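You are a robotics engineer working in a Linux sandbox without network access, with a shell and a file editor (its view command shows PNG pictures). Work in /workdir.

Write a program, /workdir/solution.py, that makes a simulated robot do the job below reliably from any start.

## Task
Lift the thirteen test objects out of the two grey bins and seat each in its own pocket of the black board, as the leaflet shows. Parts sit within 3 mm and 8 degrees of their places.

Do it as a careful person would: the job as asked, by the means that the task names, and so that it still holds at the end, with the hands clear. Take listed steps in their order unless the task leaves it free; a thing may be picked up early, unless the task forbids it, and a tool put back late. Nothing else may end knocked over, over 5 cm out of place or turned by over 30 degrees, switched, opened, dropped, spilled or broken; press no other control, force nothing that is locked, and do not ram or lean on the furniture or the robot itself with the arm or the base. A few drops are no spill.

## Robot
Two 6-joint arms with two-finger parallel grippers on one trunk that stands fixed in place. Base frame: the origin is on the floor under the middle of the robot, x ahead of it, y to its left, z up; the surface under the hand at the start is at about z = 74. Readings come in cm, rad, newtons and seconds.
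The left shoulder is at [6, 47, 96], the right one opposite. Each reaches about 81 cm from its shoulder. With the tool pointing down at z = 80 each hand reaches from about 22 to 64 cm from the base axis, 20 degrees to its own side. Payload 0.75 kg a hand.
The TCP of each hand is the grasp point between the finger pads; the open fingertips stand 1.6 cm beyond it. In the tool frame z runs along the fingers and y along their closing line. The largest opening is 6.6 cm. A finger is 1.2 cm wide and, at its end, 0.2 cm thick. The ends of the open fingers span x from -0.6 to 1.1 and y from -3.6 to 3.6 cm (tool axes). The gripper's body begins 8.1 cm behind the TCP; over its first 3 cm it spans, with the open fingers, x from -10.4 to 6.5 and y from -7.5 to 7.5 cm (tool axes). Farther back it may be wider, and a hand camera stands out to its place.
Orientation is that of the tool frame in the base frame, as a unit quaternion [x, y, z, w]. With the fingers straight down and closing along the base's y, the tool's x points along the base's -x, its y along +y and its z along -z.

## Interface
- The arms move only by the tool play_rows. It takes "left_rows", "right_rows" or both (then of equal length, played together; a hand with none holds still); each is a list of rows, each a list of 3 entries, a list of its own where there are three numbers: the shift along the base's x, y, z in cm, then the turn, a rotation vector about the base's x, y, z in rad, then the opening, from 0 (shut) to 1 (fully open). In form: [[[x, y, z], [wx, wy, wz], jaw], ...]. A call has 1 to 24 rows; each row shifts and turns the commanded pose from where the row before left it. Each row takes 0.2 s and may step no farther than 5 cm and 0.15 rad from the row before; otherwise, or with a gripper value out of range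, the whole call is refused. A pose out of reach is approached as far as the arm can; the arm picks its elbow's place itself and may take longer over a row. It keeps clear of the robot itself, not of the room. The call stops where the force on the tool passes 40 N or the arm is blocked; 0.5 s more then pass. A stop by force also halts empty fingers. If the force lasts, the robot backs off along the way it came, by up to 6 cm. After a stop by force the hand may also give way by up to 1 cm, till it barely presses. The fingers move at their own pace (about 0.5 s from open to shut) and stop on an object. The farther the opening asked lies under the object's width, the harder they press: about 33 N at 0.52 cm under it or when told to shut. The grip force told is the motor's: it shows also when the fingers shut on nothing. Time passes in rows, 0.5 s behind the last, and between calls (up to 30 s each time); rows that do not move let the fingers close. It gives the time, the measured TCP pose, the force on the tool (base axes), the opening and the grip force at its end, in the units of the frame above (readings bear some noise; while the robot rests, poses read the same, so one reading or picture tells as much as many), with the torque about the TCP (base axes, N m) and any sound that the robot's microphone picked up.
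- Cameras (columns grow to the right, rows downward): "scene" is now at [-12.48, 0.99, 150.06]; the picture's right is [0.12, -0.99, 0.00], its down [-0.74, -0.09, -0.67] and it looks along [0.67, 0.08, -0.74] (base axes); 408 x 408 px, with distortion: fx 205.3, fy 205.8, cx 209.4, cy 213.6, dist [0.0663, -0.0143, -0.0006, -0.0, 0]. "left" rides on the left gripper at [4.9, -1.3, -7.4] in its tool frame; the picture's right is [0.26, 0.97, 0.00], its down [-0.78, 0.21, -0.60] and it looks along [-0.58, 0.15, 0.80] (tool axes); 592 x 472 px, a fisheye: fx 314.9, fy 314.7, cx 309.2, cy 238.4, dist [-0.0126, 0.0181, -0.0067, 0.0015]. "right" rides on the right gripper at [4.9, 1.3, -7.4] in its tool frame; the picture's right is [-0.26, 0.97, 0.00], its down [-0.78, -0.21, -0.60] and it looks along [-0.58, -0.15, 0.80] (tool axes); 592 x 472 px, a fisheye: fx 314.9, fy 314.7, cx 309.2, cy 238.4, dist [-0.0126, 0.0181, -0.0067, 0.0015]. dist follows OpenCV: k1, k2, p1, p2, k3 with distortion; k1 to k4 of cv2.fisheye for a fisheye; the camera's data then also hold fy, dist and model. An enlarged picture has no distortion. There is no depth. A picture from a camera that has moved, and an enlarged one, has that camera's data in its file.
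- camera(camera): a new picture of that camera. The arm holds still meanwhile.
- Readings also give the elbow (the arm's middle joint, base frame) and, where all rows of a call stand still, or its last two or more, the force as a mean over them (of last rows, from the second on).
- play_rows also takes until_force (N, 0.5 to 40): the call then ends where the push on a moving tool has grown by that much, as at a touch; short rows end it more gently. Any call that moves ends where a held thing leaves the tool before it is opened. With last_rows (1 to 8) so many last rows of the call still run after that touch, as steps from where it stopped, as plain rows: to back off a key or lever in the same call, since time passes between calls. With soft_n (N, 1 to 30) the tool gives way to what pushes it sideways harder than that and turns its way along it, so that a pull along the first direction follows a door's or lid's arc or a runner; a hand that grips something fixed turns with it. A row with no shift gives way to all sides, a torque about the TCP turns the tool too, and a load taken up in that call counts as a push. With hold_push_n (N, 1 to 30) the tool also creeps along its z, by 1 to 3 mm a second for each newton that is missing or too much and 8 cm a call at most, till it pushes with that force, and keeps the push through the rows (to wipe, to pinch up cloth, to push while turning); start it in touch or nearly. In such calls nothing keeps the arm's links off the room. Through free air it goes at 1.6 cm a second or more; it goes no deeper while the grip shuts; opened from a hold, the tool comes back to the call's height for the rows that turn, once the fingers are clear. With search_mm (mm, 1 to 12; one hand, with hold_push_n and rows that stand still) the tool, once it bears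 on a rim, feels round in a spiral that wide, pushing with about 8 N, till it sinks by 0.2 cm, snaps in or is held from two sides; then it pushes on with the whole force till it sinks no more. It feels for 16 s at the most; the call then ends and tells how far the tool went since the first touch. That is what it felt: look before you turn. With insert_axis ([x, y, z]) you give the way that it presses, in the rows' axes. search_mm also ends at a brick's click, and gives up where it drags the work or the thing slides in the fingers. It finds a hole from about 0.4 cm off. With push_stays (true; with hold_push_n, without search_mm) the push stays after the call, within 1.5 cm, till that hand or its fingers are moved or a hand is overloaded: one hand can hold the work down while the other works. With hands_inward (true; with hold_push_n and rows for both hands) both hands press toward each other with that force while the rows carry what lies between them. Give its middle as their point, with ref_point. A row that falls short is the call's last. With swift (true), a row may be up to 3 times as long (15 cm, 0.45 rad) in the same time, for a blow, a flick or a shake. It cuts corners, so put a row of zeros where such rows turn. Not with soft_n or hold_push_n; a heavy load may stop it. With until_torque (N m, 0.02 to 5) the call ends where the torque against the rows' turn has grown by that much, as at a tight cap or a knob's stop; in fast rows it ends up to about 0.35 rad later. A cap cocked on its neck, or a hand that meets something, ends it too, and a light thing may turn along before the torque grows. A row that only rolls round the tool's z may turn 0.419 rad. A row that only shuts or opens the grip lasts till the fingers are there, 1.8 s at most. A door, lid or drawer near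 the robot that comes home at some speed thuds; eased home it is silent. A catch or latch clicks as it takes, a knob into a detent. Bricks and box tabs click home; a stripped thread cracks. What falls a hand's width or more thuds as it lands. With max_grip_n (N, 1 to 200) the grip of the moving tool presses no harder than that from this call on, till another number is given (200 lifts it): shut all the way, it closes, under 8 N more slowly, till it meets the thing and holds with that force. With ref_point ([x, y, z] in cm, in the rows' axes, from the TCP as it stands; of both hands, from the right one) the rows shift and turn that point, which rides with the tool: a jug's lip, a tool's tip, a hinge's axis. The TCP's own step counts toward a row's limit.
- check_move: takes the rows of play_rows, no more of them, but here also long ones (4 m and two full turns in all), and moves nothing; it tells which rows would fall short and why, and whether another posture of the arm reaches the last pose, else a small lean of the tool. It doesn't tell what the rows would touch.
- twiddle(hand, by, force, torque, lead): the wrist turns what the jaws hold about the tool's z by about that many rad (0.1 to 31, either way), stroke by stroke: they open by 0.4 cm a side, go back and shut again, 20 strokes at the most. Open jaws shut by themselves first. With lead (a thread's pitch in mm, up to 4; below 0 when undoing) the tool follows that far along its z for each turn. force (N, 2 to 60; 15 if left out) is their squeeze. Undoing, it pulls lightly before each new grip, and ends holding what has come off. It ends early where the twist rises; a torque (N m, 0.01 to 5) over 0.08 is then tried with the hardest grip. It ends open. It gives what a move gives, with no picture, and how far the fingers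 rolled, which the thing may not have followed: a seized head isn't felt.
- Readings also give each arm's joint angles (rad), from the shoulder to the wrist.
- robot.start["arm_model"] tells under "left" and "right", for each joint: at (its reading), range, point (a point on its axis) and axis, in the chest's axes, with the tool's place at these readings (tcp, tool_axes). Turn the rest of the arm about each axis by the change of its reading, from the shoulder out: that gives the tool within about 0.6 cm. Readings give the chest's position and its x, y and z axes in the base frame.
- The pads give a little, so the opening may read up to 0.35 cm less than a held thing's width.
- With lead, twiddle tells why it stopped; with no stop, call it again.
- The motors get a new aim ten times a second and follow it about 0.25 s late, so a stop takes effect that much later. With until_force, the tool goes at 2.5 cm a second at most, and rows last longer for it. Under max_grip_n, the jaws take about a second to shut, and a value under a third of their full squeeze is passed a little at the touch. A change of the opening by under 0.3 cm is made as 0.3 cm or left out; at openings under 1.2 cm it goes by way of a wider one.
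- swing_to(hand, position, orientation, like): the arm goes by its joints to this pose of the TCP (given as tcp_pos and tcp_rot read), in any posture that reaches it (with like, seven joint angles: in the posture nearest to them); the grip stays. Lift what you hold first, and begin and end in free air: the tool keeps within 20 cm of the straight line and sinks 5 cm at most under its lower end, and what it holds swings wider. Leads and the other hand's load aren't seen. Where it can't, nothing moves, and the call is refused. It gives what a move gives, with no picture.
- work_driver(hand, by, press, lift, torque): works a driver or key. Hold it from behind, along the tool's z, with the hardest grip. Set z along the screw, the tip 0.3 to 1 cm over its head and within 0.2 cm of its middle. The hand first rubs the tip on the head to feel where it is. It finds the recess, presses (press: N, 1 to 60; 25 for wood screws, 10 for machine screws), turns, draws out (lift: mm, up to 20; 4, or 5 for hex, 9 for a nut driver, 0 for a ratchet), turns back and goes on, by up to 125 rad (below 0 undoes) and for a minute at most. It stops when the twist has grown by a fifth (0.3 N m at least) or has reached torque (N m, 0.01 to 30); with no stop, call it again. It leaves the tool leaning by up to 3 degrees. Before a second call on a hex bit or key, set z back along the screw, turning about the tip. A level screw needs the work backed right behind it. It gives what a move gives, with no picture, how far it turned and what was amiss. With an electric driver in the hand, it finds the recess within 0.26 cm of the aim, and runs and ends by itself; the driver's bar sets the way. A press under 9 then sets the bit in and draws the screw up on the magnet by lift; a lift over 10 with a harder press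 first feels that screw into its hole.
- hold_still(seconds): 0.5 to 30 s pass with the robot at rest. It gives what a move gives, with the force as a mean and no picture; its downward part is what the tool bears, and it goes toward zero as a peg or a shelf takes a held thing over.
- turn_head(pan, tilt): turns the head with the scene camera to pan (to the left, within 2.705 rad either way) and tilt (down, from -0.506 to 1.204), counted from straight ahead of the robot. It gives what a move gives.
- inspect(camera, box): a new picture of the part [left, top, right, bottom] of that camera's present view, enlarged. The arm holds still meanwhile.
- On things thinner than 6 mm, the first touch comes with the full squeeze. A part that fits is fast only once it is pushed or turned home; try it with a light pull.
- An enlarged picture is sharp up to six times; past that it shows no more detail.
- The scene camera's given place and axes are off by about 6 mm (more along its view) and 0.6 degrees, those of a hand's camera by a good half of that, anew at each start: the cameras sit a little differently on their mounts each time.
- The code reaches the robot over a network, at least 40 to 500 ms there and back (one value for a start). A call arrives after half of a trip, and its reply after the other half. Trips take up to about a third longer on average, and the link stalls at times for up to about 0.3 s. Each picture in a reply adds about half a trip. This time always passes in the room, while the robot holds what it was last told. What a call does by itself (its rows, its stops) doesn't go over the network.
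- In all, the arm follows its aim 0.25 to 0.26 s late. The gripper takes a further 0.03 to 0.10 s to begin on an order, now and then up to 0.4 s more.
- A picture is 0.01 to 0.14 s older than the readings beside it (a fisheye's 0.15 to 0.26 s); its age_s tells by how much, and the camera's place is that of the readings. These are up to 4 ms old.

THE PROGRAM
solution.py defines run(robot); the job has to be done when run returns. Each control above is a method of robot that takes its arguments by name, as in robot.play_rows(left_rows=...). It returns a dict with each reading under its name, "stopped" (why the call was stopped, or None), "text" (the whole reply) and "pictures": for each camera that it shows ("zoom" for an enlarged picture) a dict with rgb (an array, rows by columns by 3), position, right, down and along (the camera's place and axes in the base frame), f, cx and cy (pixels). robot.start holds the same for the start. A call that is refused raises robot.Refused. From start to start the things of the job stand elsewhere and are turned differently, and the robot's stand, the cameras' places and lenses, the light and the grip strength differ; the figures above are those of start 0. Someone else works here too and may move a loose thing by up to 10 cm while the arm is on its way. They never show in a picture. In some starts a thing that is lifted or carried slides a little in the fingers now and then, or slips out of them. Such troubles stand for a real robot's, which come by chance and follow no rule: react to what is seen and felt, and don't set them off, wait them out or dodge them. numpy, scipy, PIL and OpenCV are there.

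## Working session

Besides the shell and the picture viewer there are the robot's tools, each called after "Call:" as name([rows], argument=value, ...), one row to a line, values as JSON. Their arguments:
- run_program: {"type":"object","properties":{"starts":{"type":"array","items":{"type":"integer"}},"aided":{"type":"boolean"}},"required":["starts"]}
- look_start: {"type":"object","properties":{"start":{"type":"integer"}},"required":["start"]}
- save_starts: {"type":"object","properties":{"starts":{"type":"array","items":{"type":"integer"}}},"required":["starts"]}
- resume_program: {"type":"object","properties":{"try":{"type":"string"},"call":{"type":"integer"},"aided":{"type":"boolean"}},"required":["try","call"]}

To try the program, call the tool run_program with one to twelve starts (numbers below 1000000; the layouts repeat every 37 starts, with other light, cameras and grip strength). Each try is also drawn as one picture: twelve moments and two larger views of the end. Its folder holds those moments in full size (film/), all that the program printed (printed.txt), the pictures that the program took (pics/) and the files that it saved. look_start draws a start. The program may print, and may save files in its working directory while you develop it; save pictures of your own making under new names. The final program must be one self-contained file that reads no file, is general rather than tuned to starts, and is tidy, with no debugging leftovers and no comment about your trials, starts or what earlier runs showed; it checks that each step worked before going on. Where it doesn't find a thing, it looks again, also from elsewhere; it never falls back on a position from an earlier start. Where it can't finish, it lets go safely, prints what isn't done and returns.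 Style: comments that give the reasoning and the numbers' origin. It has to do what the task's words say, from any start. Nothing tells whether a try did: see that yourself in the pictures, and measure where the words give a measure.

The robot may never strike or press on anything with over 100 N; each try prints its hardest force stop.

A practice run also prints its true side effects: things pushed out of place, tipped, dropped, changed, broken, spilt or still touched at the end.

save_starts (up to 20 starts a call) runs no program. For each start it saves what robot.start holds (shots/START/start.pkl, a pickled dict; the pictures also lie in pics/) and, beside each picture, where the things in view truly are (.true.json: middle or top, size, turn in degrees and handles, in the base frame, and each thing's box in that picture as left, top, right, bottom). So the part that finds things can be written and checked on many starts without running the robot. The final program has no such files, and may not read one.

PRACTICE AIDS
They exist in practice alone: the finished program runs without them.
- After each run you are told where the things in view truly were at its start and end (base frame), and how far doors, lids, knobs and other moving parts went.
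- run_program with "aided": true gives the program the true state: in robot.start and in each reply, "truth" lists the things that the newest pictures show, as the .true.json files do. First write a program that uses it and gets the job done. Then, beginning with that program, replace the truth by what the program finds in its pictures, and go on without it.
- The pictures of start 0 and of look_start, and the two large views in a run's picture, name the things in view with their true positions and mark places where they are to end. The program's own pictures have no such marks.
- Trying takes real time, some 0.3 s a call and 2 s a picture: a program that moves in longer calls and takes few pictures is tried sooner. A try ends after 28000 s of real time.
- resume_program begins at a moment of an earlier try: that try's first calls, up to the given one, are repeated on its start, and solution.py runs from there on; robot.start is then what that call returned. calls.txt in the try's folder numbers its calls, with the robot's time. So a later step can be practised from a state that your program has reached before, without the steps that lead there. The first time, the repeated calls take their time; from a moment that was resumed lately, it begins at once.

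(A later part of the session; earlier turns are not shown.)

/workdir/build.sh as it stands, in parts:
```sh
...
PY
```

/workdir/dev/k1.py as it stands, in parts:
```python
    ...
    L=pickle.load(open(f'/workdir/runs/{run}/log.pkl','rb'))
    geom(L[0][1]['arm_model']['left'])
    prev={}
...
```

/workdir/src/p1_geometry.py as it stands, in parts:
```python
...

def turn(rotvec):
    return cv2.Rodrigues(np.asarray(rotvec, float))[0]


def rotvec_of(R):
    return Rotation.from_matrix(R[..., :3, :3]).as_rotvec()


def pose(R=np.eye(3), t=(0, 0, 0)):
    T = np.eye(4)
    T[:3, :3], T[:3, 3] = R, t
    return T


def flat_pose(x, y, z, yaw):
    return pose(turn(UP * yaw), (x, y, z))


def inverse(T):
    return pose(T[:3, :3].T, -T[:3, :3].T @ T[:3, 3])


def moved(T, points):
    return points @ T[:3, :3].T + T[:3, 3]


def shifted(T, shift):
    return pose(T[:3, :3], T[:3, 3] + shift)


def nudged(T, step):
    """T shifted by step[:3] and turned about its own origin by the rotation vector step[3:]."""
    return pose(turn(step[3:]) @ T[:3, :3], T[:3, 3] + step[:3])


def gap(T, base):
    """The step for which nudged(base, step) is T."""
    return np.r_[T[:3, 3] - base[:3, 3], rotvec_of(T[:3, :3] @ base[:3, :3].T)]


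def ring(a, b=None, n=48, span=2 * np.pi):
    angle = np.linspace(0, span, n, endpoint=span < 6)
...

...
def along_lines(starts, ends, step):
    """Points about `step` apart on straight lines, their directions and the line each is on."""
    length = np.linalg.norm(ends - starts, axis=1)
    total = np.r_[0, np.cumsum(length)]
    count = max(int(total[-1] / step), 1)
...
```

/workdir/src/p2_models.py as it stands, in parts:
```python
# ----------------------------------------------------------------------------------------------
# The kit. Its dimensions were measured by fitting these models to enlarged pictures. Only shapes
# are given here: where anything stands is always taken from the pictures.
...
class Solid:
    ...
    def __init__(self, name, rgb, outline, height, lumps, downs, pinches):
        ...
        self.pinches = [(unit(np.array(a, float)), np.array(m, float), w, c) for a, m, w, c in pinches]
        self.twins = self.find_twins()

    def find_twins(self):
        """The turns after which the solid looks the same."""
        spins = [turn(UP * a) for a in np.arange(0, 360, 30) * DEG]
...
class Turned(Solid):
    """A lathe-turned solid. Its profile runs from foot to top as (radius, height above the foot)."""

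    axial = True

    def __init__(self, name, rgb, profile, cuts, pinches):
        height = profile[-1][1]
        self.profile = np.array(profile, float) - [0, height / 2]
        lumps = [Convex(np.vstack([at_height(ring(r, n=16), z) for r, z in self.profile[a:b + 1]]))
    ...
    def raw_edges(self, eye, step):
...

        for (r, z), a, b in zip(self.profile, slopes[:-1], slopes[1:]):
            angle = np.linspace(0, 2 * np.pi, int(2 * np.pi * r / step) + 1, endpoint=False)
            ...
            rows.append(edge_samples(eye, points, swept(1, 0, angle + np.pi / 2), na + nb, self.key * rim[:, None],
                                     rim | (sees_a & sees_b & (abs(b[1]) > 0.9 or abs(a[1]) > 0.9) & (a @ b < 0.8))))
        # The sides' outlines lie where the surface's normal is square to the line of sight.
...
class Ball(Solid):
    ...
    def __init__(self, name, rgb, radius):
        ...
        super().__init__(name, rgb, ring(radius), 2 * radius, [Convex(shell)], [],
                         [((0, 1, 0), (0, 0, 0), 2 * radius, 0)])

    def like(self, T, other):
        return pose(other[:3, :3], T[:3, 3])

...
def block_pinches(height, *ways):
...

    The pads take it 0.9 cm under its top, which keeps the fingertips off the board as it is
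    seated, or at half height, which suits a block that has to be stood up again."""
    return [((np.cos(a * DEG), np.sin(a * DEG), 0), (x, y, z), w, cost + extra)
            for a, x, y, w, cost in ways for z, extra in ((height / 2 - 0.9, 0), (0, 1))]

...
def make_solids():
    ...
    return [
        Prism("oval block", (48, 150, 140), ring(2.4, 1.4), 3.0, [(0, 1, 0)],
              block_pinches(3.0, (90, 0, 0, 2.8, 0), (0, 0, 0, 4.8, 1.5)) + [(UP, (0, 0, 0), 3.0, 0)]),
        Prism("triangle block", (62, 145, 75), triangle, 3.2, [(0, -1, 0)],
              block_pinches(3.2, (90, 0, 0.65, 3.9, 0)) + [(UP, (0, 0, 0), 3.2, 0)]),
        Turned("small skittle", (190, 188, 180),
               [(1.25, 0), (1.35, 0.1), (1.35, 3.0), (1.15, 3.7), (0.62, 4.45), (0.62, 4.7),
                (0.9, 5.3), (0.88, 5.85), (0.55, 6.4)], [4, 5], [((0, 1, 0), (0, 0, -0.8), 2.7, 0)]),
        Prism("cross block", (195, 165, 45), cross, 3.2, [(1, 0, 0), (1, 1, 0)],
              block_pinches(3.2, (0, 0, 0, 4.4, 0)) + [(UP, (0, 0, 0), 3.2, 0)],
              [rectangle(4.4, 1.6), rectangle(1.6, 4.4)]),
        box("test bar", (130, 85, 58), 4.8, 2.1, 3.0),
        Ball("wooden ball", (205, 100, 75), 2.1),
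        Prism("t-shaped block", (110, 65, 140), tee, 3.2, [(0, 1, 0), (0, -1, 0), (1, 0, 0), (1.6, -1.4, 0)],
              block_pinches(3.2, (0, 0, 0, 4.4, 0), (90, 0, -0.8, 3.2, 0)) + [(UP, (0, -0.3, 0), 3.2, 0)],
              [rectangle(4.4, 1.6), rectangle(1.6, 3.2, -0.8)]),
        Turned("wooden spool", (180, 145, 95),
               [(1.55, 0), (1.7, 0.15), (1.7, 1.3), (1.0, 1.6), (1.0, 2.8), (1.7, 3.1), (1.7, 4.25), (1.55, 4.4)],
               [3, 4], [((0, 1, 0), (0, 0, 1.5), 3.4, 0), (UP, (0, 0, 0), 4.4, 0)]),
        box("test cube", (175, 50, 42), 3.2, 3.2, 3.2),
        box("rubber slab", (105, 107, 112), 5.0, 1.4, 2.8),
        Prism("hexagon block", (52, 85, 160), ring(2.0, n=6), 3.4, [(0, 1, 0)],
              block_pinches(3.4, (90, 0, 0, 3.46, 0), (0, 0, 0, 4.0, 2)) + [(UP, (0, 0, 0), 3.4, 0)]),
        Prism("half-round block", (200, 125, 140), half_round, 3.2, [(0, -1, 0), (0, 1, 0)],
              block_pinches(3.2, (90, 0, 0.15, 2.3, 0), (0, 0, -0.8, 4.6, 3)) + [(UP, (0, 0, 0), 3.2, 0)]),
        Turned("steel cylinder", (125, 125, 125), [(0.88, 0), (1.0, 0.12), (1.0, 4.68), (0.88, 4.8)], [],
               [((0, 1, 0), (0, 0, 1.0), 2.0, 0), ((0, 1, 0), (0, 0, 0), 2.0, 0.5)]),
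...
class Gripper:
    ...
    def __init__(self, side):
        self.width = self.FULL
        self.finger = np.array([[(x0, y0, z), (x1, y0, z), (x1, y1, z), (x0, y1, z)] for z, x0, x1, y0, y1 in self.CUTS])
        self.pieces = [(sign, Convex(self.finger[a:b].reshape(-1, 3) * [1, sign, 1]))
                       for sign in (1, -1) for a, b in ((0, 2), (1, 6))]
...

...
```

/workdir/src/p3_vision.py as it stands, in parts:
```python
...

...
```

View /workdir/dev/a.png

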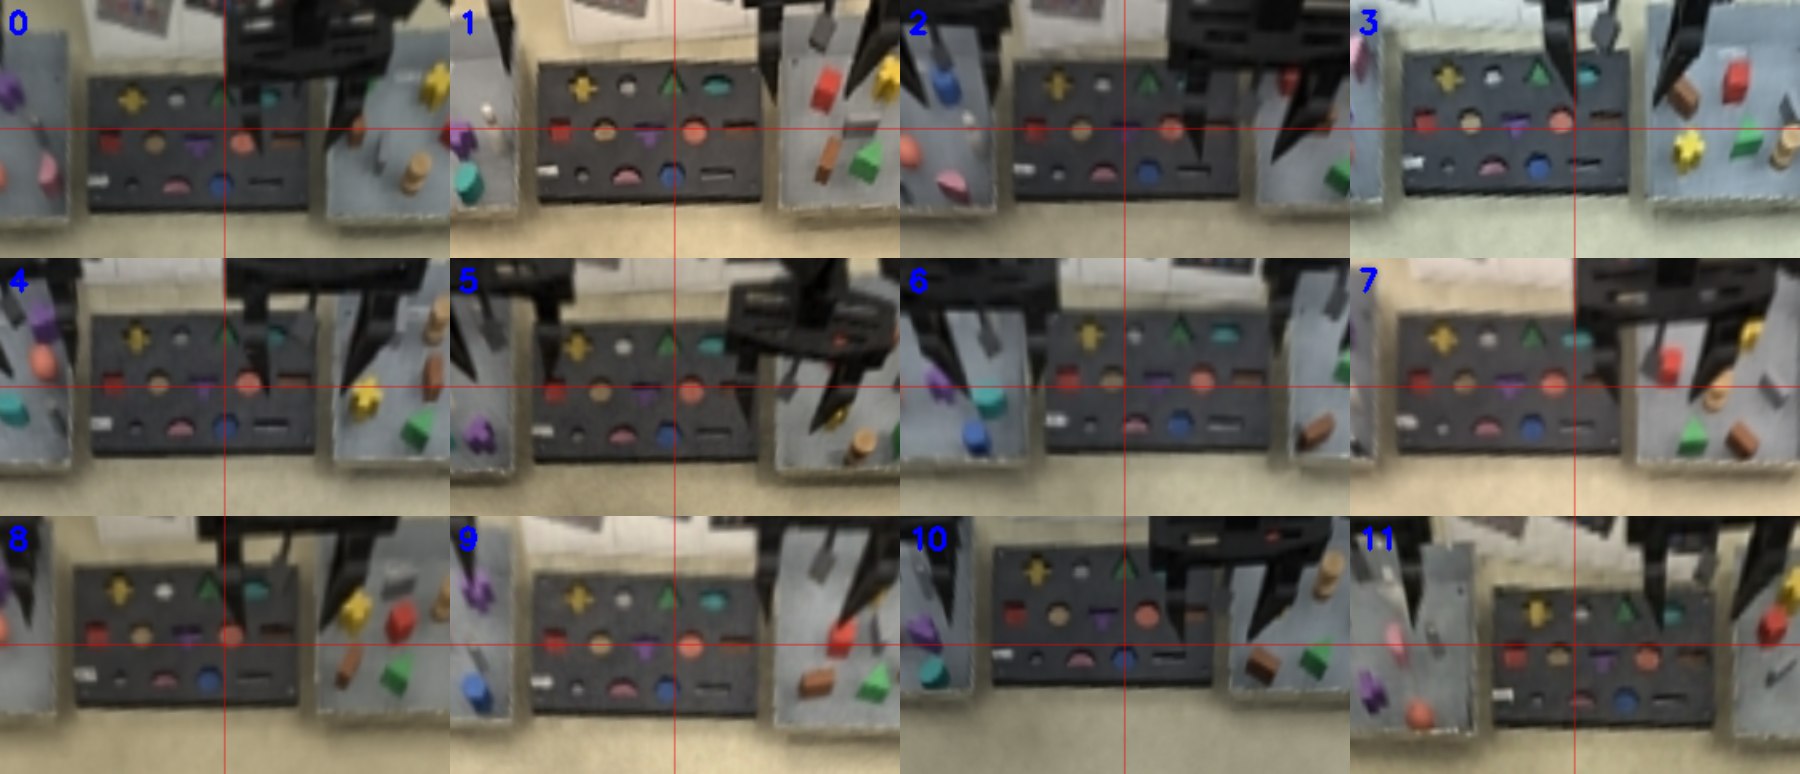

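```bash
cd /workdir
python - <<'EOF'
p='src/p1_geometry.py'; s=open(p).read()
a=s.index("def turn(rotvec)"); b=s.index("def ring(")
s=s[:a]+'''def turn(rotvec):
    return Rotation.from_rotvec(rotvec).as_matrix()


def about(axis, angle):
    return turn(np.multiply.outer(angle, np.eye(3)[axis]))


def pose(R=np.eye(3), t=(0, 0, 0)):
    """One pose or a stack of them, as with the functions below."""
    T = np.zeros(np.broadcast_shapes(np.shape(R)[:-2], np.shape(t)[:-1]) + (4, 4))
    T[..., :3, :3], T[..., :3, 3], T[..., 3, 3] = R, t, 1
    return T


def flat_pose(x, y, z, yaw):
    return pose(about(2, yaw), (x, y, z))


def inverse(T):
    return np.linalg.inv(T)


def moved(T, points):
    return points @ T[..., :3, :3].swapaxes(-1, -2) + (T[:3, 3] if T.ndim == 2 else T[:, None, :3, 3])


def shifted(T, shift):
    return pose(T[..., :3, :3], T[..., :3, 3] + shift)


def nudged(T, step):
    """T shifted by step[:3] and turned about its own origin by the rotation vector step[3:]."""
    return pose(turn(step[..., 3:]) @ T[..., :3, :3], T[..., :3, 3] + step[..., :3])


def gap(T, base):
    """The step for which nudged(base, step) is T."""
    rotation = Rotation.from_matrix(T[..., :3, :3] @ base[..., :3, :3].swapaxes(-1, -2))
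    return np.concatenate([T[..., :3, 3] - base[..., :3, 3], rotation.as_rotvec()], -1)


def carried(T, lever):
    """Maps a small step in T's own axes to the step, in outer axes, of a point `lever` away from T."""
    M = np.zeros(np.shape(lever)[:-1] + (6, 6))
    M[..., :3, :3] = M[..., 3:, 3:] = T[..., :3, :3]
    M[..., :3, 3:] = np.cross(T[..., :3, :3], np.asarray(lever)[..., None], axis=-2)
    return M


def length(v):
    return np.linalg.norm(v, axis=-1)


'''+s[b:]
s=s.replace("    length = np.linalg.norm(ends - starts, axis=1)\n    total = np.r_[0, np.cumsum(length)]","    total = np.r_[0, np.cumsum(length(ends - starts))]")
open(p,'w').write(s)

p='src/p2_models.py'; s=open(p).read()
for a,b in [("(48, 150, 140)","(68, 150, 147)"),("(62, 145, 75)","(78, 145, 95)"),("(190, 188, 180)","(190, 187, 180)"),("(195, 165, 45)","(195, 163, 60)"),("(130, 85, 58)","(130, 90, 68)"),("(205, 100, 75)","(205, 117, 95)"),("(110, 65, 140)","(114, 82, 140)"),("(180, 145, 95)","(180, 146, 107)"),("(175, 50, 42)","(175, 69, 63)"),("(105, 107, 112)","(103, 104, 112)"),("(52, 85, 160)","(69, 100, 160)"),("(200, 125, 140)","(200, 135, 148)"),("(125, 125, 125)","(118, 122, 125)")]:
    assert a in s; s=s.replace(a,b)
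# creases of turned solids are listed explicitly
s=s.replace('''as (radius, height above the foot)."""''','''as (radius, height above the foot).

    It is convex between the profile's points `cuts`; the rings at the points `creased` show as lines."""''')
s=s.replace("def __init__(self, name, rgb, profile, cuts, pinches):\n        height = profile[-1][1]\n        self.profile = np.array(profile, float) - [0, height / 2]",
"def __init__(self, name, rgb, profile, cuts, creased, pinches):\n        height = profile[-1][1]\n        self.profile, self.creased = np.array(profile, float) - [0, height / 2], creased")
s=s.replace("for (r, z), a, b in zip(self.profile, slopes[:-1], slopes[1:]):","for i, ((r, z), a, b) in enumerate(zip(self.profile, slopes[:-1], slopes[1:])):")
s=s.replace("rim | (sees_a & sees_b & (abs(b[1]) > 0.9 or abs(a[1]) > 0.9) & (a @ b < 0.8))))","rim | (sees_a & sees_b & (i in self.creased))))")
s=s.replace("[4, 5], [((0, 1, 0), (0, 0, -0.8), 2.7, 0)])","[4, 5], [4, 5], [((0, 1, 0), (0, 0, -0.8), 2.7, 0)])")
s=s.replace("[3, 4], [((0, 1, 0), (0, 0, 1.5), 3.4, 0)","[3, 4], [1, 2, 5, 6], [((0, 1, 0), (0, 0, 1.5), 3.4, 0)")
s=s.replace("(0.88, 4.8)], [],","(0.88, 4.8)], [], [1, 2],")
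s=s.replace('''        self.twins = self.find_twins()
''','''        self.twins = self.find_twins()
        spins = about(2, np.arange(0, 360, 10) * DEG) if self.axial else [np.eye(3)]
        self.turns = pose(np.array([spin @ twin for twin in self.twins for spin in spins]))
''')
s=s.replace('''                         [((0, 1, 0), (0, 0, 0), 2 * radius, 0)])
''','''                         [((0, 1, 0), (0, 0, 0), 2 * radius, 0)])
        self.turns = pose(np.array([about(2, spin * DEG) @ about(1, tip * DEG)
                                    for spin in range(0, 360, 10) for tip in range(-60, 61, 5)]))
''')
s=s.replace('''    The pads take it 0.9 cm under its top, which keeps the fingertips off the board as it is
    seated, or at half height, which suits a block that has to be stood up again."""''','''    The pads take it 2.3 cm above its foot, which keeps the fingertips off the board as it is
    seated, or at half height, which suits a block that has to be stood up again."""''')
s=s.replace("((height / 2 - 0.9, 0), (0, 1))","((2.3 - height / 2, 0), (0, 1))")
s=s.replace("block_pinches(3.0, (90, 0, 0, 2.8, 0), (0, 0, 0, 4.8, 1.5))","block_pinches(3.0, (90, 0, 0, 2.8, 0), (0, 0, 0, 4.8, 1), (70, 0, 0, 3.1, 2.5), (20, 0, 0, 4.6, 3),\n                            (55, 0, 0, 3.5, 4))")
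s=s.replace("block_pinches(3.2, (0, 0, 0, 4.4, 0)) + [(UP","block_pinches(3.2, (0, 0, 0, 4.4, 0), (45, 0.7, -0.7, 4.24, 4)) + [(UP")
a=s.index("        # Boxes (x, y, z spans)"); b=s.index("        self.finger_skin")
s=s[:a]+'''        # The rail, the hand camera, the bracket on the other side, and the motor up to the wrist.
        y0, y1 = -1.3 * side - 1.3, -1.3 * side + 1.3
        self.body = np.vstack([self.skin(self.corners(cuts), 1.2) for cuts in (
            [(-7.3, -2.6, 2.6, -7.5, 7.5), (-10, -2.6, 2.6, -7.5, 7.5)],
            [(-6.0, 3.9, 4.6, y0, y1), (-7.3, 3.2, 6.5, y0, y1), (-10, 3.2, 6.5, y0, y1)],
            [(-8.6, -11.2, -3, -2.5, 2.5), (-13.5, -11.2, -3, -2.5, 2.5)])]
            + [self.skin(self.corners([(-13, -3.5, 3.5, -3.5, 3.5), (-23, -3.5, 3.5, -3.5, 3.5)]), 5)])
'''+s[b:]
s=s.replace("self.finger = np.array([[(x0, y0, z), (x1, y0, z), (x1, y1, z), (x0, y1, z)] for z, x0, x1, y0, y1 in self.CUTS])","self.finger = self.corners(self.CUTS)")
s=s.replace('''    @staticmethod
    def skin(''','''    @staticmethod
    def corners(cuts):
        return np.array([[(x0, y0, z), (x1, y0, z), (x1, y1, z), (x0, y1, z)] for z, x0, x1, y0, y1 in cuts])

    @staticmethod
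    def skin(''')
open(p,'w').write(s)

p='src/p3_vision.py'; s=open(p).read()
s=s.replace('''        self.maps = {}
''','''        self.maps = {}
        # Most of a picture is plain, so its median slope is that of its grain.
        self.grain = np.median(length(self.smooth[2::3, ::3] - self.smooth[:-2:3, ::3]))
''')
s=s.replace("(size > 0.06)  # 0.06 is about three times the grain","(middle > 2 * self.view.grain) & (size > 0.04)")
open(p,'w').write(s)
EOF
cat > src/p4_arm.py <<'EOF'
# ----------------------------------------------------------------------------------------------
# The arms. Three poses of a hand are kept apart: as commanded, as read from the motors, and the
# true one, which is in the frame in which the board was found and is learnt from the hand camera.
# ----------------------------------------------------------------------------------------------


class Trouble(Exception):
    """A step didn't go as planned; the job looks again and plans anew."""


class Arm:
    # Links (cm) and the kink in the upper arm (rad), as in robot.start["arm_model"].
    UPPER, KINK, FORE, HAND = 30.585, 0.196, 30.0, 19.97
    TOOL = np.array([[0, 0, 1], [0, 1, 0], [-1, 0, 0]])
    # Joint ranges. The elbow is never driven straighter than 0.3, and the wrist is kept bent
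    # one way, so that the arm never has to flip its forearm.
    LOW, HIGH = np.array([-3.05, -1.8, 0.3, -3.05, 0.15, -3.05]), np.array([3.05, 1.221, 3.1, 3.05, 2.19, 3.05])
    # A joint rests short of its command by friction: command - reading = BIAS + BAND * direction.
    BIAS, BAND = np.array([0, -7, -6, 0, 0, 0]) / 1000, np.array([3, 15, 9, 3, 3, 3]) / 1000
    # Spreads of what puts the true pose off the read one: the joints' zeros, their sag under the
    # hand's weight, the shoulder's place, the hand's seat on the wrist, and a rest that changes with posture.
    ERRORS = np.r_[np.full(6, 1.0 * DEG), np.full(6, 0.7 * DEG), spread(0.8, 0.6), spread(0.3, 2.0), spread(0.12, 0.5)]

    def __init__(self, robot, name):
        self.robot, self.name, self.side = robot, name, 1 if name == "left" else -1
        self.shoulder = np.array(robot.start["arm_model"][name]["point"][1]) + robot.start["chest position"]
        self.mirror = np.array([-self.side, 1, 1, -self.side, 1, -self.side])
        self.gripper = Gripper(self.side)
        self.read(robot.start)
        self.command, self.jaw = self.forward(self.q), self.gripper.width / Gripper.FULL
        self.offset, self.bias = np.zeros(6), self.BIAS.copy()
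        self.mount = inverse(self.command) @ View(robot.start["pictures"][name]).given
        self.errors, self.covariance, self.seen_at = np.zeros(len(self.ERRORS)), np.diag(self.ERRORS ** 2), self.q
        self.cargo = None  # a Body in the tool's frame

    def read(self, reply):
        self.q = np.delete(reply[f"{self.name}_joint angles"], 2) * self.mirror
        self.gripper.width = reply[f"{self.name}_width"]

    # Kinematics, for one posture or a stack of them.

    def chain(self, q):
        """The tool's pose, each joint's axis, and a point on each axis."""
        base = about(2, q[..., 0])
        elbow = self.shoulder + (base @ about(1, q[..., 1] + self.KINK))[..., 2] * self.UPPER
        fore = base @ about(1, q[..., 1] + q[..., 2] - np.pi / 2)
        wrist, rolled = elbow + fore[..., 0] * self.FORE, fore @ about(0, q[..., 3])
        hand = rolled @ about(1, q[..., 4]) @ about(0, q[..., 5])
        axes = np.stack([base[..., 2], base[..., 1], base[..., 1], fore[..., 0], rolled[..., 1], hand[..., 0]], -2)
        points = np.stack([self.shoulder + 0 * elbow] * 2 + [elbow] + [wrist] * 3, -2)
        return pose(hand @ self.TOOL, wrist + hand[..., 0] * self.HAND), axes, points

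    def forward(self, q):
        return self.chain(q)[0]

    def solve(self, T):
        """The joints for a read pose, and the reach to spare; beyond its reach the wrist stops short."""
        x, y, z = np.moveaxis(T[..., :3, 3] - self.HAND * T[..., :3, 2] - self.shoulder, -1, 0)
        distance, slope = np.sqrt(x * x + y * y + z * z), np.arctan2(np.hypot(x, y), z)
        # The upper arm can't be lowered to level, so a low wrist needs a bent elbow.
        beyond = np.maximum(slope - self.KINK - self.HIGH[1], 0)
        least = np.maximum(beyond + np.arcsin(np.minimum(np.sin(beyond) * self.UPPER / self.FORE, 1)),
                           self.LOW[2] - self.KINK)
        squares, product = self.UPPER ** 2 + self.FORE ** 2, 2 * self.UPPER * self.FORE
        bend = np.maximum(np.arccos(np.clip((distance ** 2 - squares) / product, -1, 1)), least)
        upper = slope - np.arctan2(self.FORE * np.sin(bend), self.UPPER + self.FORE * np.cos(bend))
        fore = about(2, np.arctan2(y, x)) @ about(1, upper + bend - np.pi / 2)
        R = fore.swapaxes(-1, -2) @ T[..., :3, :3] @ self.TOOL.T
        q = [np.arctan2(y, x), upper - self.KINK, bend + self.KINK, np.arctan2(R[..., 1, 0], -R[..., 2, 0]),
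             np.arccos(np.clip(R[..., 0, 0], -1, 1)), np.arctan2(R[..., 0, 1], R[..., 0, 2])]
        return np.stack(q, -1), np.sqrt(squares + product * np.cos(least)) - distance

    # The true pose. A Kalman filter keeps the errors listed in ERRORS.

    def effects(self, q):
        """The read pose, and how each error shifts and turns the hand from there."""
        T, axes, points = self.chain(q)
        tcp = T[..., None, :3, 3]
        joints = np.concatenate([np.cross(axes, tcp - points), axes], -1).swapaxes(-1, -2)
        weight_at = tcp - 12 * T[..., None, :3, 2]
        sag = np.cross(axes, weight_at - points)[..., None, :, 2] / [1, 50, 30, 8, 8, 8]
        lever = T[..., :3, 3] - [50, 0, TABLE_Z]
        rest = np.eye(6) * self.nearness(q)[..., None, None]
        return T, np.concatenate([joints, joints * sag, carried(np.eye(4), lever), carried(T, 0 * lever), rest], -1)

    def nearness(self, q):
        return np.exp(-length(q - self.seen_at) / 0.8)

    def true(self, q):
        T, effects = self.effects(q)
        return nudged(T, effects @ self.errors)

    @property
    def tool(self):
        return self.true(self.q)

    def joints_for(self, T):
        """The joints that put the hand truly at T, and the reach to spare."""
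        q, spare = self.solve(T)
        for _ in range(2):
            q, spare = self.solve(nudged(T, -self.effects(q)[1] @ self.errors))
        return q, spare

    def expected_camera(self):
        """Moves the filter on to the present posture; gives the camera as it should stand."""
        kept = np.r_[np.ones(len(self.ERRORS) - 6), np.full(6, 0.95 * self.nearness(self.q))]
        self.errors, self.seen_at = self.errors * kept, self.q
        self.covariance = self.covariance * np.outer(kept, kept) + np.diag(self.ERRORS ** 2 * (1 - kept ** 2))
        tool = self.tool
        self.to_camera = carried(np.eye(4), tool[:3, :3] @ self.mount[:3, 3]) @ self.effects(self.q)[1]
        return Body(None, tool @ self.mount, self.to_camera @ self.covariance @ self.to_camera.T)

    def learn(self, camera):
        """Takes over what a fit made of the expected camera."""
        gain = self.covariance @ self.to_camera.T @ np.linalg.inv(camera.prior)
        self.errors = self.errors + gain @ gap(camera.T, camera.expected)
        self.covariance = self.covariance + gain @ (camera.covariance - camera.prior) @ gain.T

    # Moving.

    def send(self, commands, **options):
        """Plays rows through the commanded poses. Returns whether they ran to their end."""
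        steps = []
        for T in commands:
            step = gap(T, self.command)
            count = int(max(length(step[:3]) / 4.5, length(step[3:]) / 0.14)) + 1
            steps, self.command = steps + [step / count] * count, T
        for first in range(0, len(steps), 24):
            rows = [[step[:3].tolist(), step[3:].tolist(), self.jaw] for step in steps[first:first + 24]]
            reply = self.robot.play_rows(**{f"{self.name}_rows": rows}, **options)
            self.read(reply)
            if reply["stopped"]:
                self.command, self.offset = self.forward(self.q), np.zeros(6)
                return False
        return True

    def follow(self, path, pace, touching=False):
        """Moves through the postures in `path`, eased at both ends, at up to `pace` cm a row."""
        path = np.vstack([self.q, path])
        poses = self.forward(path)
        steps = gap(poses[1:], poses[:-1])
        effort = np.r_[0, np.cumsum(np.maximum(length(steps[:, :3]) / pace, length(steps[:, 3:]) / 0.13))]
        share = np.linspace(0, 1, int(1.5 * effort[-1]) + 3)
        stations = np.array([np.interp(effort[-1] * share ** 2 * (3 - 2 * share), effort, joint) for joint in path.T]).T
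        commands, turned_at, direction = [], self.q, np.zeros(6)
        for q in stations[1:]:
            moving = np.abs(q - turned_at) > 0.0008  # half an encoder's step
            direction, turned_at = np.where(moving, np.sign(q - turned_at), direction), np.where(moving, q, turned_at)
            self.offset = np.where(moving, self.bias + self.BAND * direction, self.offset)
            commands.append(np.clip(q + self.offset, self.LOW, self.HIGH))
        if not self.send(self.forward(np.array(commands))):
            raise Trouble(f"the {self.name} arm was stopped")
        self.offset = commands[-1] - self.q
        if not touching:
            self.bias += 0.4 * np.abs(direction) * np.clip(self.offset - self.BAND * direction - self.bias, -0.015, 0.015)

    def line_to(self, T, pace=1.5, touching=False):
        """Moves the hand in a straight line to the true pose T."""
        start = self.tool
        shares = np.linspace(0, 1, int(length(gap(T, start)[:3]) / 0.5) + 2)[1:, None]
        self.follow(self.joints_for(nudged(start, gap(T, start) * shares))[0], pace, touching)

    def set_jaw(self, width):
        self.jaw = float(np.clip(width / Gripper.FULL, 0, 1))
        self.send([self.command])

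    def points(self):
        """Points round the hand and what it holds, in the tool's frame."""
        points = self.gripper.points(max(self.gripper.width, self.jaw * Gripper.FULL))
        return points if self.cargo is None else np.vstack([points, moved(self.cargo.T, self.cargo.model.hull.corners)])

    def rise(self, terrain):
        """Goes straight up till the hand and what it holds are clear for travel."""
        lift = terrain.lift(self.tool[None], self.points())[0]
        if lift > 0.3:
            self.line_to(shifted(self.tool, UP * lift))

    def travel(self, T, terrain):
        """Goes by the joints to T, or to where it is clear above T, and over all that lies between."""
        self.rise(terrain)
        poses = self.true(np.linspace(self.q, self.joints_for(T)[0], 41))
        heights, lowest = poses[:, 2, 3], poses[:, 2, 3] + terrain.lift(poses, self.points())
        way = np.r_[0, np.cumsum(length(gap(poses[1:], poses[:-1]) * [1, 1, 0, 8, 8, 8]))]
        # Climbs start early, at a slope of 1 in 1, and there are no dips between two humps.
        wanted = np.maximum((lowest - np.abs(way - way[:, None])).max(1), np.linspace(heights[0], T[2, 3], len(way)))
        wanted = np.minimum(np.maximum.accumulate(wanted), np.maximum.accumulate(wanted[::-1])[::-1])
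        self.follow(self.joints_for(shifted(poses, np.outer(wanted - heights, UP)))[0], 3.5)
EOF
cat > src/p5_plan.py <<'EOF'
# ----------------------------------------------------------------------------------------------
# Planning. The far pockets are reached only with an outstretched arm and a hand that leans by up
# to 60 degrees, which a bin's walls rarely allow, and some only by the other arm. So a part is
# set down on the table and taken anew wherever no single grip is good at both ends.
# ----------------------------------------------------------------------------------------------

HOPELESS = 1000.0


class Terrain:
    """The height of whatever stands on the table. Hands come straight down, so heights tell all."""

    CELL, CORNER, SHAPE = 0.25, np.array([5.0, -80.0]), (380, 640)
    # Margins (cm) beside and above things, and the cost of a hand that comes within them.
    MARGINS = np.array([(0.2, 0.05, HOPELESS), (0.5, 0.2, 3.0), (0.9, 0.4, 1.0), (1.5, 0.7, 0.4)])

    def __init__(self, lumps):
        height = np.full(self.SHAPE, TABLE_Z, np.float32)
        for lump in lumps:
            (i0, j0), (i1, j1) = self.cells(lump.corners.min(0)), self.cells(lump.corners.max(0))
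            xy = self.CORNER + self.CELL * (np.dstack(np.mgrid[i0:i1 + 1, j0:j1 + 1]) + 0.5)
            upward = np.where(np.abs(lump.planes[:, 2]) < 1e-4, 1e-4, lump.planes[:, 2])
            # Upright faces are moved out by half a cell, so that thin walls don't fall between cells.
            z = (0.1 * length(lump.planes[:, :2]) - xy @ lump.planes[:, :2].T - lump.planes[:, 3]) / upward
            top = np.minimum(z[..., upward > 0].min(-1), lump.corners[:, 2].max())
            patch = height[i0:i1 + 1, j0:j1 + 1]
            patch[:] = np.where(top >= z[..., upward < 0].max(-1), np.maximum(top, patch), patch)
        sizes = 2 * np.rint(self.MARGINS[:, 0] / self.CELL).astype(int) + 1
        self.heights = np.dstack([cv2.dilate(height, cv2.getStructuringElement(cv2.MORPH_ELLIPSE, (n, n))) + float(above)
                                  for n, above in zip(sizes, self.MARGINS[:, 1])])

    def cells(self, points):
        return np.moveaxis(np.clip((points[..., :2] - self.CORNER) / self.CELL, 0, np.array(self.SHAPE) - 1), -1, 0).astype(int)

    def intrusion(self, points):
        """How deep each set of points dips into each margin."""
        i, j = self.cells(points)
        return (self.heights[i, j] - points[..., 2:].astype(np.float32)).max(-2)

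    def cost(self, points):
        return np.clip(self.intrusion(points) / 0.2, 0, 1) @ self.MARGINS[:, 2]

    def lift(self, tools, points):
        """How far each pose of a hand has to rise to pass 1.5 cm over everything."""
        return self.intrusion(moved(tools, points))[:, -1] + 0.8


class Grips:
    """The ways to hold a solid: tool poses in its frame, with the jaws' widths and a cost for each."""

    PLAY = 0.75  # between each open finger and the solid; the hand is placed to about 0.2 cm

    def __init__(self, solid, tools, widths, costs):
        self.solid, self.tools, self.widths, self.costs = solid, tools, widths, costs
        across = np.abs(moved(inverse(tools), solid.hull.corners)[..., 1]).max(1)
        self.openings = np.minimum(2 * (across + self.PLAY), Gripper.FULL)

    @classmethod
    def of(cls, solid):
        """Each pinch, either way round and from every 5 degrees about it, but for twins of one another."""
        kept, known = [], set()
        for axis, middle, width, cost in solid.pinches:
            down = np.array([0, 1.0, 0]) if abs(axis[2]) > 0.9 else -UP
            for y, angle in itertools.product((axis, -axis), range(0, 360, 5)):
                z = turn(y * angle * DEG) @ down
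                tool = pose(np.c_[np.cross(y, z), y, z], middle) @ pose(t=-Gripper.PAD)
                if not (isinstance(solid, Ball) and kept) and tuple(np.rint(tool * 97).flat) not in known:
                    known |= {tuple(np.rint(twin * 97).flat) for twin in solid.turns @ tool}
                    kept.append((tool, width, cost))
        return cls(solid, *map(np.array, zip(*kept)))

    def rate(self, arm, place, terrain, openings):
        """For each grip, the cost and pose of the best hand that holds the solid so at `place`."""
        tools = (place @ self.solid.turns)[None] @ self.tools[:, None]
        costs = np.full(tools.shape[:2], HOPELESS)
        tried = (tools[..., 2, 2] < -np.cos(66 * DEG)) & (np.abs(tools[..., 2, 1]) < np.sin(25 * DEG))
        if tried.any():
            tried[tried] = arm.solve(tools[tried])[1] > -3
        if tried.any():
            costs[tried] = posture_cost(arm, tools[tried])
            # Of the many turns of a round solid, only the handiest are checked for room.
            tried &= (costs < HOPELESS) & (costs <= np.sort(costs, 1)[:, :100 if len(costs) == 1 else 24][:, -1:])
            costs[~tried] = HOPELESS
            shut, spread_out = arm.gripper.points(0), arm.gripper.points(1) - arm.gripper.points(0)
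            points = shut + spread_out * openings[np.nonzero(tried)[0], None, None]
            costs[tried] += terrain.cost(moved(tools[tried], points))
        best = np.arange(len(costs)), costs.argmin(1)
        return costs[best], tools[best]


def posture_cost(arm, tools):
    q, spare = arm.joints_for(tools)

    def over(value, easy, scale):
        return (np.maximum(value - easy, 0) / scale) ** 2

    # The hand leans with its camera underneath, which then sees the board ever more edgewise.
    lean = np.arcsin(-tools[:, 2, 0])
    cost = (over(-spare, -2.5, 1.5) + over(-spare, -0.5, 0.25) + over(-q[:, 4], -0.6, 0.2) + over(q[:, 4], 1.8, 0.25)
            + over(np.abs(q[:, 3]), 0.8, 0.8) + over(np.abs(q[:, 5]), 1.0, 2.0) + over(np.abs(q[:, 5]), 2.6, 0.2)
            + over(lean, 15 * DEG, 30 * DEG) + over(-lean, 0, 30 * DEG) + over(np.abs(tools[:, 2, 1]), 0, 0.15))
    within = ((q[:, 3:] > arm.LOW[3:] + 0.08) & (q[:, 3:] < arm.HIGH[3:] - 0.08)).all(1)
    return np.where(within & (spare > -0.3), cost, HOPELESS)


class Plan:
    """The cheapest way from where a solid is to its seat, with up to two stops on the way.

    Stops and seats are (pose, cost) pairs, and each stop gets the cost of going on from there."""

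    MOVE = 4.0  # the cost of one more pick and place

    def __init__(self, grips, arms, terrain, seats, stops):
        self.grips, self.arms, self.terrain, self.seats, self.stops = grips, arms, terrain, seats, stops
        self.onward = np.array([np.min([self.putting(arm, grips, T)[0] + cost for T, cost in seats[arm]], 0) for arm in arms])
        self.stop_costs = None

    def putting(self, arm, grips, place):
        return grips.rate(arm, place, self.terrain, grips.widths + 2 * RELEASE)

    def add_stops(self):
        """Rating the stops takes seconds, so it is left till one could be of use."""
        if self.stop_costs is None:
            grips, self.stop_costs = self.grips, np.zeros(0)
            if self.stops:
                at_stop = np.array([[grips.rate(arm, T, self.terrain, grips.openings)[0] + cost / 2 for arm in self.arms]
                                    for T, cost in self.stops])
                for _ in range(2):
                    self.stop_costs = self.MOVE + (at_stop + grips.costs + self.onward).min((1, 2))
                    self.onward = np.minimum(self.onward, (at_stop + self.stop_costs[:, None, None]).min(0))

    def first_grip(self, place):
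        """The cost of the whole way from `place`, and the arm, grip and hand pose to begin it with."""
        costs, tools = zip(*[self.grips.rate(arm, place, self.terrain, self.grips.openings) for arm in self.arms])
        costs = np.array(costs) + self.grips.costs
        if (costs + self.onward).min() > costs.min() + self.onward.min() + self.MOVE:
            self.add_stops()
        a, g = np.unravel_index((costs + self.onward).argmin(), costs.shape)
        return (costs + self.onward)[a, g], self.arms[a], g, tools[a][g]

    def destination(self, arm, seat_only=False):
        """Where to take the solid as it now lies in the hand: the cost, whether it's the seat, and the hand's pose."""
        grip = Grips(self.grips.solid, inverse(arm.cargo.T)[None], np.array([arm.gripper.width]), np.zeros(1))

        def best(places, is_seat):
            rated = [(self.putting(arm, grip, T), cost) for T, cost in places]
            return [(costs[0] + cost, is_seat, tools[0]) for (costs, tools), cost in rated]

        options = best(self.seats[arm], True)
        if not seat_only and min(option[0] for option in options) > self.onward.min() + self.MOVE:
            self.add_stops()
            options += best([(T, cost / 2 + rest) for (T, cost), rest in zip(self.stops, self.stop_costs)], False)
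        return min(options, key=lambda option: option[0])


RELEASE = 0.45  # how far each finger is drawn back from a part that has been put down
EOF
./build.sh; cd dev; cat > pl1.py <<'EOF'
from vl import *
import glob,json
class Fake:
    def __init__(s,i): s.start=pickle.load(open(f'/workdir/shots/{i}/start.pkl','rb'))
Y0=[5,5,0,10,5,5,-5,10,5,5,5,-5]
t0=time.time(); GR={s:Grips.of(s) for s in SOLIDS}; print({s.name[:5]:(len(s.turns),len(GR[s].tools)) for s in SOLIDS},time.time()-t0)
def desc(arm,T):
    q,sp=arm.joints_for(T); return '%s lean %3.0f q4 %.2f q5 %5.2f spare %4.1f'%(arm.name[0],np.degrees(np.arcsin(-T[2,0])),q[4],q[5],sp)
for i in map(int,sys.argv[1:]):
    r=Fake(i); arms=[Arm(r,'left'),Arm(r,'right')]
    if i==0:
        for a in arms: print(gap(a.tool,pose(Rotation.from_quat(r.start[a.name+'_tcp_rot']).as_matrix(),r.start[a.name+'_tcp_pos'])),a.solve(a.tool)[0]-a.q,len(a.points()))
    t=json.load(open(glob.glob(f'/workdir/shots/{i}/pics/*scene.true.json')[0])); t=t if isinstance(t,list) else t.get('things',t)
    parts={BY[x['name']]:Body(BY[x['name']],truth_pose(x)) for x in t if x['name'] in BY}
    B=flat_pose(60 if i==10 else 55,Y0[i],75.8,-90*DEG); board=Body(Board(),B)
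    bins=[Body(Bin(),B@pose(t=(sg*Bin.OFFSET,0,Bin.FLOOR_Z-Board.TOP_Z))) for sg in(-1,1)]
    extra=[Convex(np.vstack([at_height(k.model.floor,z) for z in(0,-.4)])).at(k.T) for k in bins]+[Convex([(x,y,z) for x in(-38,38) for y,z in((12.5,-1.8),(27,25),(35,25),(35,-1.8))]).at(B)]
    print('== layout',i); moves=0
    for s in SOLIDS:
        t0=time.time(); ter=Terrain([l for b in [board,*bins,*[p for k,p in parts.items() if k is not s]] for l in b.lumps]+extra); t1=time.time()
        seat=shifted(B@board.model.seat(s),UP*0.3); seats={}
        for a in arms:
            ax=unit(np.cross(UP,a.shoulder-seat[:3,3])); foot=seat[:3,3]-UP*s.height/2
            seats[a]=[(pose(t=foot)@pose(turn(ax*l*DEG))@pose(t=-foot)@shifted(seat,UP*l*0.04),c) for l,c in((0,0),(4,4),(8,10))]
        stops=[(s.resting(-UP,B[0,3]-19,y,TABLE_Z,yaw),0) for y in(-14,0,14) for yaw in s.yaws(-UP,15*DEG)]
        plan=Plan(GR[s],arms,ter,seats,stops); place=parts[s].T; txt=''
        for k in range(4):
            c,arm,g,T=plan.first_grip(place); arm.cargo=Body(s,inverse(GR[s].tools[g])); arm.gripper.width=GR[s].widths[g]
            c2,is_seat,T2=plan.destination(arm); moves+=1
            txt+=' | %.1f w%.1f %s'%(c,GR[s].widths[g],desc(arm,T))+(' -> %.1f %s'%(c2,desc(arm,T2)) if is_seat else '')
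            place=T2@arm.cargo.T
            if is_seat: break
            if isinstance(s,Ball): place=pose(t=place[:3,3])
        print('%-6s %.1fs'%(s.name[:6],time.time()-t0),txt); parts[s]=Body(s,B@board.model.seat(s))
    print('moves',moves)
EOF
python pl1.py 0 3 6 10
```

```text
{'oval ': (4, 693), 'trian': (6, 250), 'small': (36, 72), 'cross': (8, 352), 'test ': (24, 96), 'woode': (72, 75), 't-sha': (2, 516), 'rubbe': (4, 261), 'hexag': (12, 238), 'half-': (2, 517), 'steel': (72, 111)} 0.4025428295135498
[-0.    -0.02   0.     0.001 -0.     0.001] [ 0.  0.  0.  0. -0.  0.] 807
[-0.016 -0.007 -0.018  0.     0.002 -0.001] [-0.  0. -0. -0.  0.  0.] 807
== layout 0
oval b 3.4s  | 8.8 w2.8 l lean  -0 q4 0.94 q5 -0.21 spare 12.3 | 4.8 w4.6 r lean  40 q4 0.66 q5  1.04 spare  2.4 -> 1.1 r lean  40 q4 0.56 q5  0.65 spare  2.2
triang 1.2s  | 8.1 w3.9 r lean  20 q4 0.94 q5  0.56 spare  2.6 | 4.0 w3.9 l lean  45 q4 1.16 q5 -1.96 spare  4.8 -> 2.8 l lean  45 q4 0.46 q5 -0.45 spare  1.1
small  0.2s  | 1.6 w2.7 l lean  30 q4 1.08 q5  2.37 spare 16.5 -> 0.5 l lean  30 q4 0.74 q5 -0.13 spare  2.0
cross  2.1s  | 4.6 w4.4 r lean  15 q4 0.84 q5  0.26 spare  6.5 | 0.6 w4.4 l lean  25 q4 0.62 q5  1.01 spare 11.0 -> 0.5 l lean  25 q4 0.88 q5 -0.74 spare  3.0
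test b 0.1s  | 0.8 w4.8 r lean  20 q4 1.13 q5 -1.50 spare  3.9 -> 0.4 r lean  20 q4 0.98 q5  0.86 spare  3.3
wooden 0.1s  | 1.3 w4.2 l lean  -0 q4 0.84 q5  0.99 spare 15.9 -> 1.3 l lean  35 q4 0.62 q5  0.17 spare  2.0
t-shap 0.1s  | 1.0 w4.4 l lean  25 q4 0.52 q5 -0.23 spare 10.1 -> 0.7 l lean  25 q4 1.02 q5 -0.96 spare  1.6
wooden 1.1s  | 4.0 w3.4 r lean  -0 q4 0.94 q5  0.93 spare 13.8 | 0.0 w3.4 l lean  15 q4 0.90 q5  0.94 spare  8.0 -> 0.0 l lean  15 q4 1.09 q5  0.92 spare  3.5
test c 1.1s  | 4.0 w3.2 r lean  -0 q4 1.05 q5 -0.67 spare  8.4 | 0.0 w3.2 l lean  -0 q4 1.20 q5 -1.00 spare  4.1 -> 0.0 l lean  -0 q4 1.25 q5 -0.52 spare  3.4
rubber 0.1s  | 0.1 w1.4 r lean   5 q4 0.95 q5  0.64 spare  9.3 -> 0.1 r lean   5 q4 1.25 q5 -0.83 spare  2.2
hexago 0.3s  | 0.2 w3.5 l lean  15 q4 0.79 q5 -0.50 spare  8.6 -> 0.2 l lean  15 q4 1.01 q5 -0.37 spare  3.0
half-r 0.1s  | 3.9 w4.6 l lean  -5 q4 0.94 q5  1.28 spare 12.8 -> 0.5 l lean  -5 q4 1.38 q5 -0.71 spare  2.2
steel  0.7s  | 0.0 w2.0 l lean  -0 q4 1.11 q5  0.92 spare  7.4 -> 0.0 l lean  -0 q4 1.11 q5  0.92 spare  7.5
moves 18
== layout 3
oval b 3.1s  | 12.3 w2.8 l lean  -5 q4 1.08 q5 -1.14 spare  8.6 | 8.2 w4.6 r lean  50 q4 0.59 q5 -1.50 spare  3.1 -> 3.7 r lean  50 q4 0.50 q5  0.97 spare  0.5
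triang 1.1s  | 5.4 w3.9 r lean  -0 q4 1.01 q5 -0.23 spare  9.7 | 1.4 w3.9 l lean  35 q4 0.66 q5 -0.64 spare  2.2 -> 0.9 l lean  35 q4 0.62 q5 -0.22 spare  2.1
small  0.1s  | 0.3 w2.7 l lean  25 q4 0.63 q5 -0.91 spare 10.2 -> 0.2 l lean  25 q4 0.80 q5 -0.29 spare  3.1
cross  1.9s  | 4.4 w4.4 r lean  -0 q4 1.10 q5  0.91 spare  6.8 | 0.4 w4.4 l lean  15 q4 0.82 q5  0.75 spare  8.5 -> 0.4 l lean  15 q4 1.04 q5 -0.54 spare  2.7
test b 0.1s  | 2.5 w2.1 r lean  30 q4 0.47 q5 -0.46 spare  9.1 -> 1.8 r lean  30 q4 1.07 q5 -1.16 spare  0.8
wooden 0.1s  | 0.7 w4.2 l lean  10 q4 0.61 q5  0.26 spare 18.1 -> 0.7 l lean  25 q4 0.81 q5  0.21 spare  2.5
t-shap 0.1s  | 0.7 w4.4 l lean  15 q4 1.34 q5  2.47 spare  5.4 -> 0.2 l lean  15 q4 1.08 q5 -0.78 spare  2.7
wooden 1.1s  | 4.0 w3.4 r lean  -0 q4 0.93 q5  0.89 spare 13.8 | 0.0 w3.4 l lean  -0 q4 1.22 q5 -1.00 spare  4.2 -> 0.0 l lean  -0 q4 1.32 q5  0.84 spare  2.6
test c 1.1s  | 4.0 w3.2 r lean  15 q4 0.84 q5  0.52 spare  6.6 | 0.0 w3.2 l lean  -0 q4 1.20 q5 -1.00 spare  4.1 -> 0.0 l lean  -0 q4 1.15 q5 -0.44 spare  5.7
rubber 0.1s  | 1.0 w5.0 r lean  20 q4 1.07 q5  1.81 spare  8.6 -> 0.5 r lean  20 q4 1.11 q5  1.03 spare  1.7
hexago 0.3s  | 0.1 w3.5 l lean   5 q4 0.77 q5  0.83 spare 16.4 -> 0.1 l lean   5 q4 1.22 q5  0.84 spare  2.8
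half-r 0.1s  | 0.6 w2.3 l lean  15 q4 0.88 q5  0.18 spare  5.5 -> 0.2 l lean  15 q4 0.89 q5  1.14 spare  9.3
steel  0.8s  | 0.0 w2.0 l lean  -0 q4 0.78 q5 -0.18 spare 20.3 -> 0.0 l lean  -0 q4 1.03 q5  0.83 spare 10.4
moves 18
== layout 6
oval b 3.0s  | 5.6 w2.8 l lean  -5 q4 1.17 q5  0.78 spare  6.4 | 1.5 w4.8 r lean  25 q4 0.62 q5 -1.01 spare 11.0 -> 0.4 r lean  25 q4 0.88 q5  0.74 spare  3.0
triang 0.1s  | 1.8 w3.9 r lean  30 q4 1.47 q5 -2.27 spare  3.7 -> 0.8 r lean  30 q4 0.74 q5  0.15 spare  1.9
small  0.3s  | 7.4 w2.7 l lean  50 q4 0.66 q5  1.76 spare  6.2 -> 5.2 l lean  50 q4 0.34 q5 -0.06 spare  0.4
cross  1.7s  | 8.6 w4.4 r lean  15 q4 0.82 q5 -0.00 spare  6.9 | 4.6 w4.4 l lean  50 q4 1.28 q5  2.05 spare  3.5 -> 2.9 l lean  50 q4 0.74 q5 -1.39 spare  0.8
test b 0.1s  | 0.1 w2.1 r lean  -0 q4 0.84 q5  1.45 spare 16.4 -> 0.0 r lean  -0 q4 1.24 q5 -1.05 spare  3.5
wooden 0.2s  | 4.4 w4.2 l lean   5 q4 0.86 q5  0.93 spare 13.0 | 0.4 w4.2 r lean  -0 q4 1.19 q5  1.00 spare  4.1 -> 0.4 r lean  10 q4 1.14 q5  0.70 spare  2.6
t-shap 1.9s  | 4.9 w3.2 l lean  -0 q4 1.04 q5  0.65 spare  8.7 | 0.9 w4.4 r lean  25 q4 0.62 q5 -1.01 spare 11.0 -> 0.7 r lean  25 q4 1.02 q5  0.96 spare  1.6
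wooden 0.3s  | 1.2 w3.4 r lean  35 q4 0.80 q5  2.11 spare 20.6 -> 0.5 r lean  35 q4 0.64 q5  0.17 spare  2.3
test c 0.9s  | 4.3 w3.2 r lean  -0 q4 1.03 q5 -0.25 spare  9.1 | 0.3 w3.2 l lean  15 q4 0.82 q5  0.75 spare  8.5 -> 0.3 l lean  15 q4 1.11 q5 -0.78 spare  2.0
rubber 0.1s  | 0.3 w1.4 r lean -10 q4 1.33 q5 -0.35 spare  4.9 -> 0.2 r lean -10 q4 1.28 q5 -0.82 spare  5.2
hexago 0.2s  | 3.8 w3.5 l lean  40 q4 1.36 q5  2.34 spare  8.3 -> 1.3 l lean  40 q4 0.64 q5 -0.82 spare  1.7
half-r 0.1s  | 0.7 w2.3 l lean  25 q4 1.05 q5 -1.45 spare  4.2 -> 0.6 l lean  25 q4 1.01 q5  0.97 spare  1.9
steel  0.7s  | 0.1 w2.0 l lean   5 q4 0.82 q5  1.52 spare 18.0 -> 0.0 l lean   5 q4 1.24 q5  0.47 spare  2.5
moves 18
== layout 10
oval b 2.3s  | 16.1 w2.8 l lean   5 q4 0.79 q5  0.44 spare 15.1 | 10.6 w4.6 r lean  55 q4 1.10 q5  2.03 spare  4.3 -> 5.4 r lean  55 q4 0.34 q5  1.05 spare  0.6
triang 0.1s  | 1000.0 w3.9 r lean  -0 q4 1.02 q5  0.54 spare  9.5 -> 1000.0 r lean  -0 q4 1.47 q5  2.23 spare -18.2
small  0.1s  | 5.0 w2.7 l lean  45 q4 1.11 q5 -1.90 spare  4.8 -> 2.3 l lean  45 q4 0.48 q5 -0.56 spare  1.1
cross  1.4s  | 6.0 w4.4 r lean  15 q4 1.02 q5 -0.64 spare  3.2 | 2.0 w4.4 l lean  40 q4 0.85 q5 -1.71 spare  7.2 -> 1.2 l lean  40 q4 0.67 q5 -0.96 spare  2.1
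test b 0.1s  | 3.8 w4.8 r lean  30 q4 1.61 q5 -2.28 spare  1.4 -> 0.9 r lean  30 q4 0.90 q5  0.92 spare  1.8
wooden 0.1s  | 3.8 w4.2 l lean   5 q4 0.95 q5  0.98 spare  9.7 -> 3.8 l lean  45 q4 0.45 q5 -0.11 spare  0.6
t-shap 1.9s  | 7.2 w3.2 l lean   5 q4 1.06 q5 -1.54 spare  7.7 | 3.2 w4.4 l lean  45 q4 1.13 q5 -1.88 spare  3.7 -> 2.0 l lean  45 q4 0.78 q5 -1.30 spare  1.4
wooden 0.8s  | 4.1 w3.4 r lean  15 q4 1.03 q5 -0.65 spare  3.6 | 0.1 w3.4 l lean  20 q4 0.76 q5 -0.60 spare  7.7 -> 0.0 l lean  20 q4 0.95 q5  0.16 spare  2.6
test c 0.8s  | 7.6 w3.2 r lean  40 q4 0.74 q5 -1.11 spare  1.5 | 0.2 w3.2 l lean  10 q4 1.06 q5  0.73 spare  4.0 -> 0.2 l lean  10 q4 1.15 q5 -0.54 spare  2.2
rubber 0.1s  | 0.6 w1.4 r lean  20 q4 0.62 q5  0.53 spare 11.3 -> 0.6 r lean  20 q4 1.12 q5 -1.04 spare  1.6
hexago 0.2s  | 0.6 w3.5 l lean  25 q4 0.55 q5  1.38 spare 17.8 -> 0.4 l lean  25 q4 0.82 q5 -0.37 spare  2.8
half-r 1.7s  | 5.0 w2.3 l lean  25 q4 1.10 q5  1.30 spare  2.2 | 0.4 w2.3 l lean  15 q4 1.00 q5  1.88 spare 11.3 -> 0.2 l lean  15 q4 1.15 q5  1.04 spare  2.3
steel  0.7s  | 0.0 w2.0 l lean  15 q4 0.90 q5 -0.08 spare  5.4 -> 0.0 l lean  15 q4 0.90 q5  0.80 spare  7.7
moves 19
```

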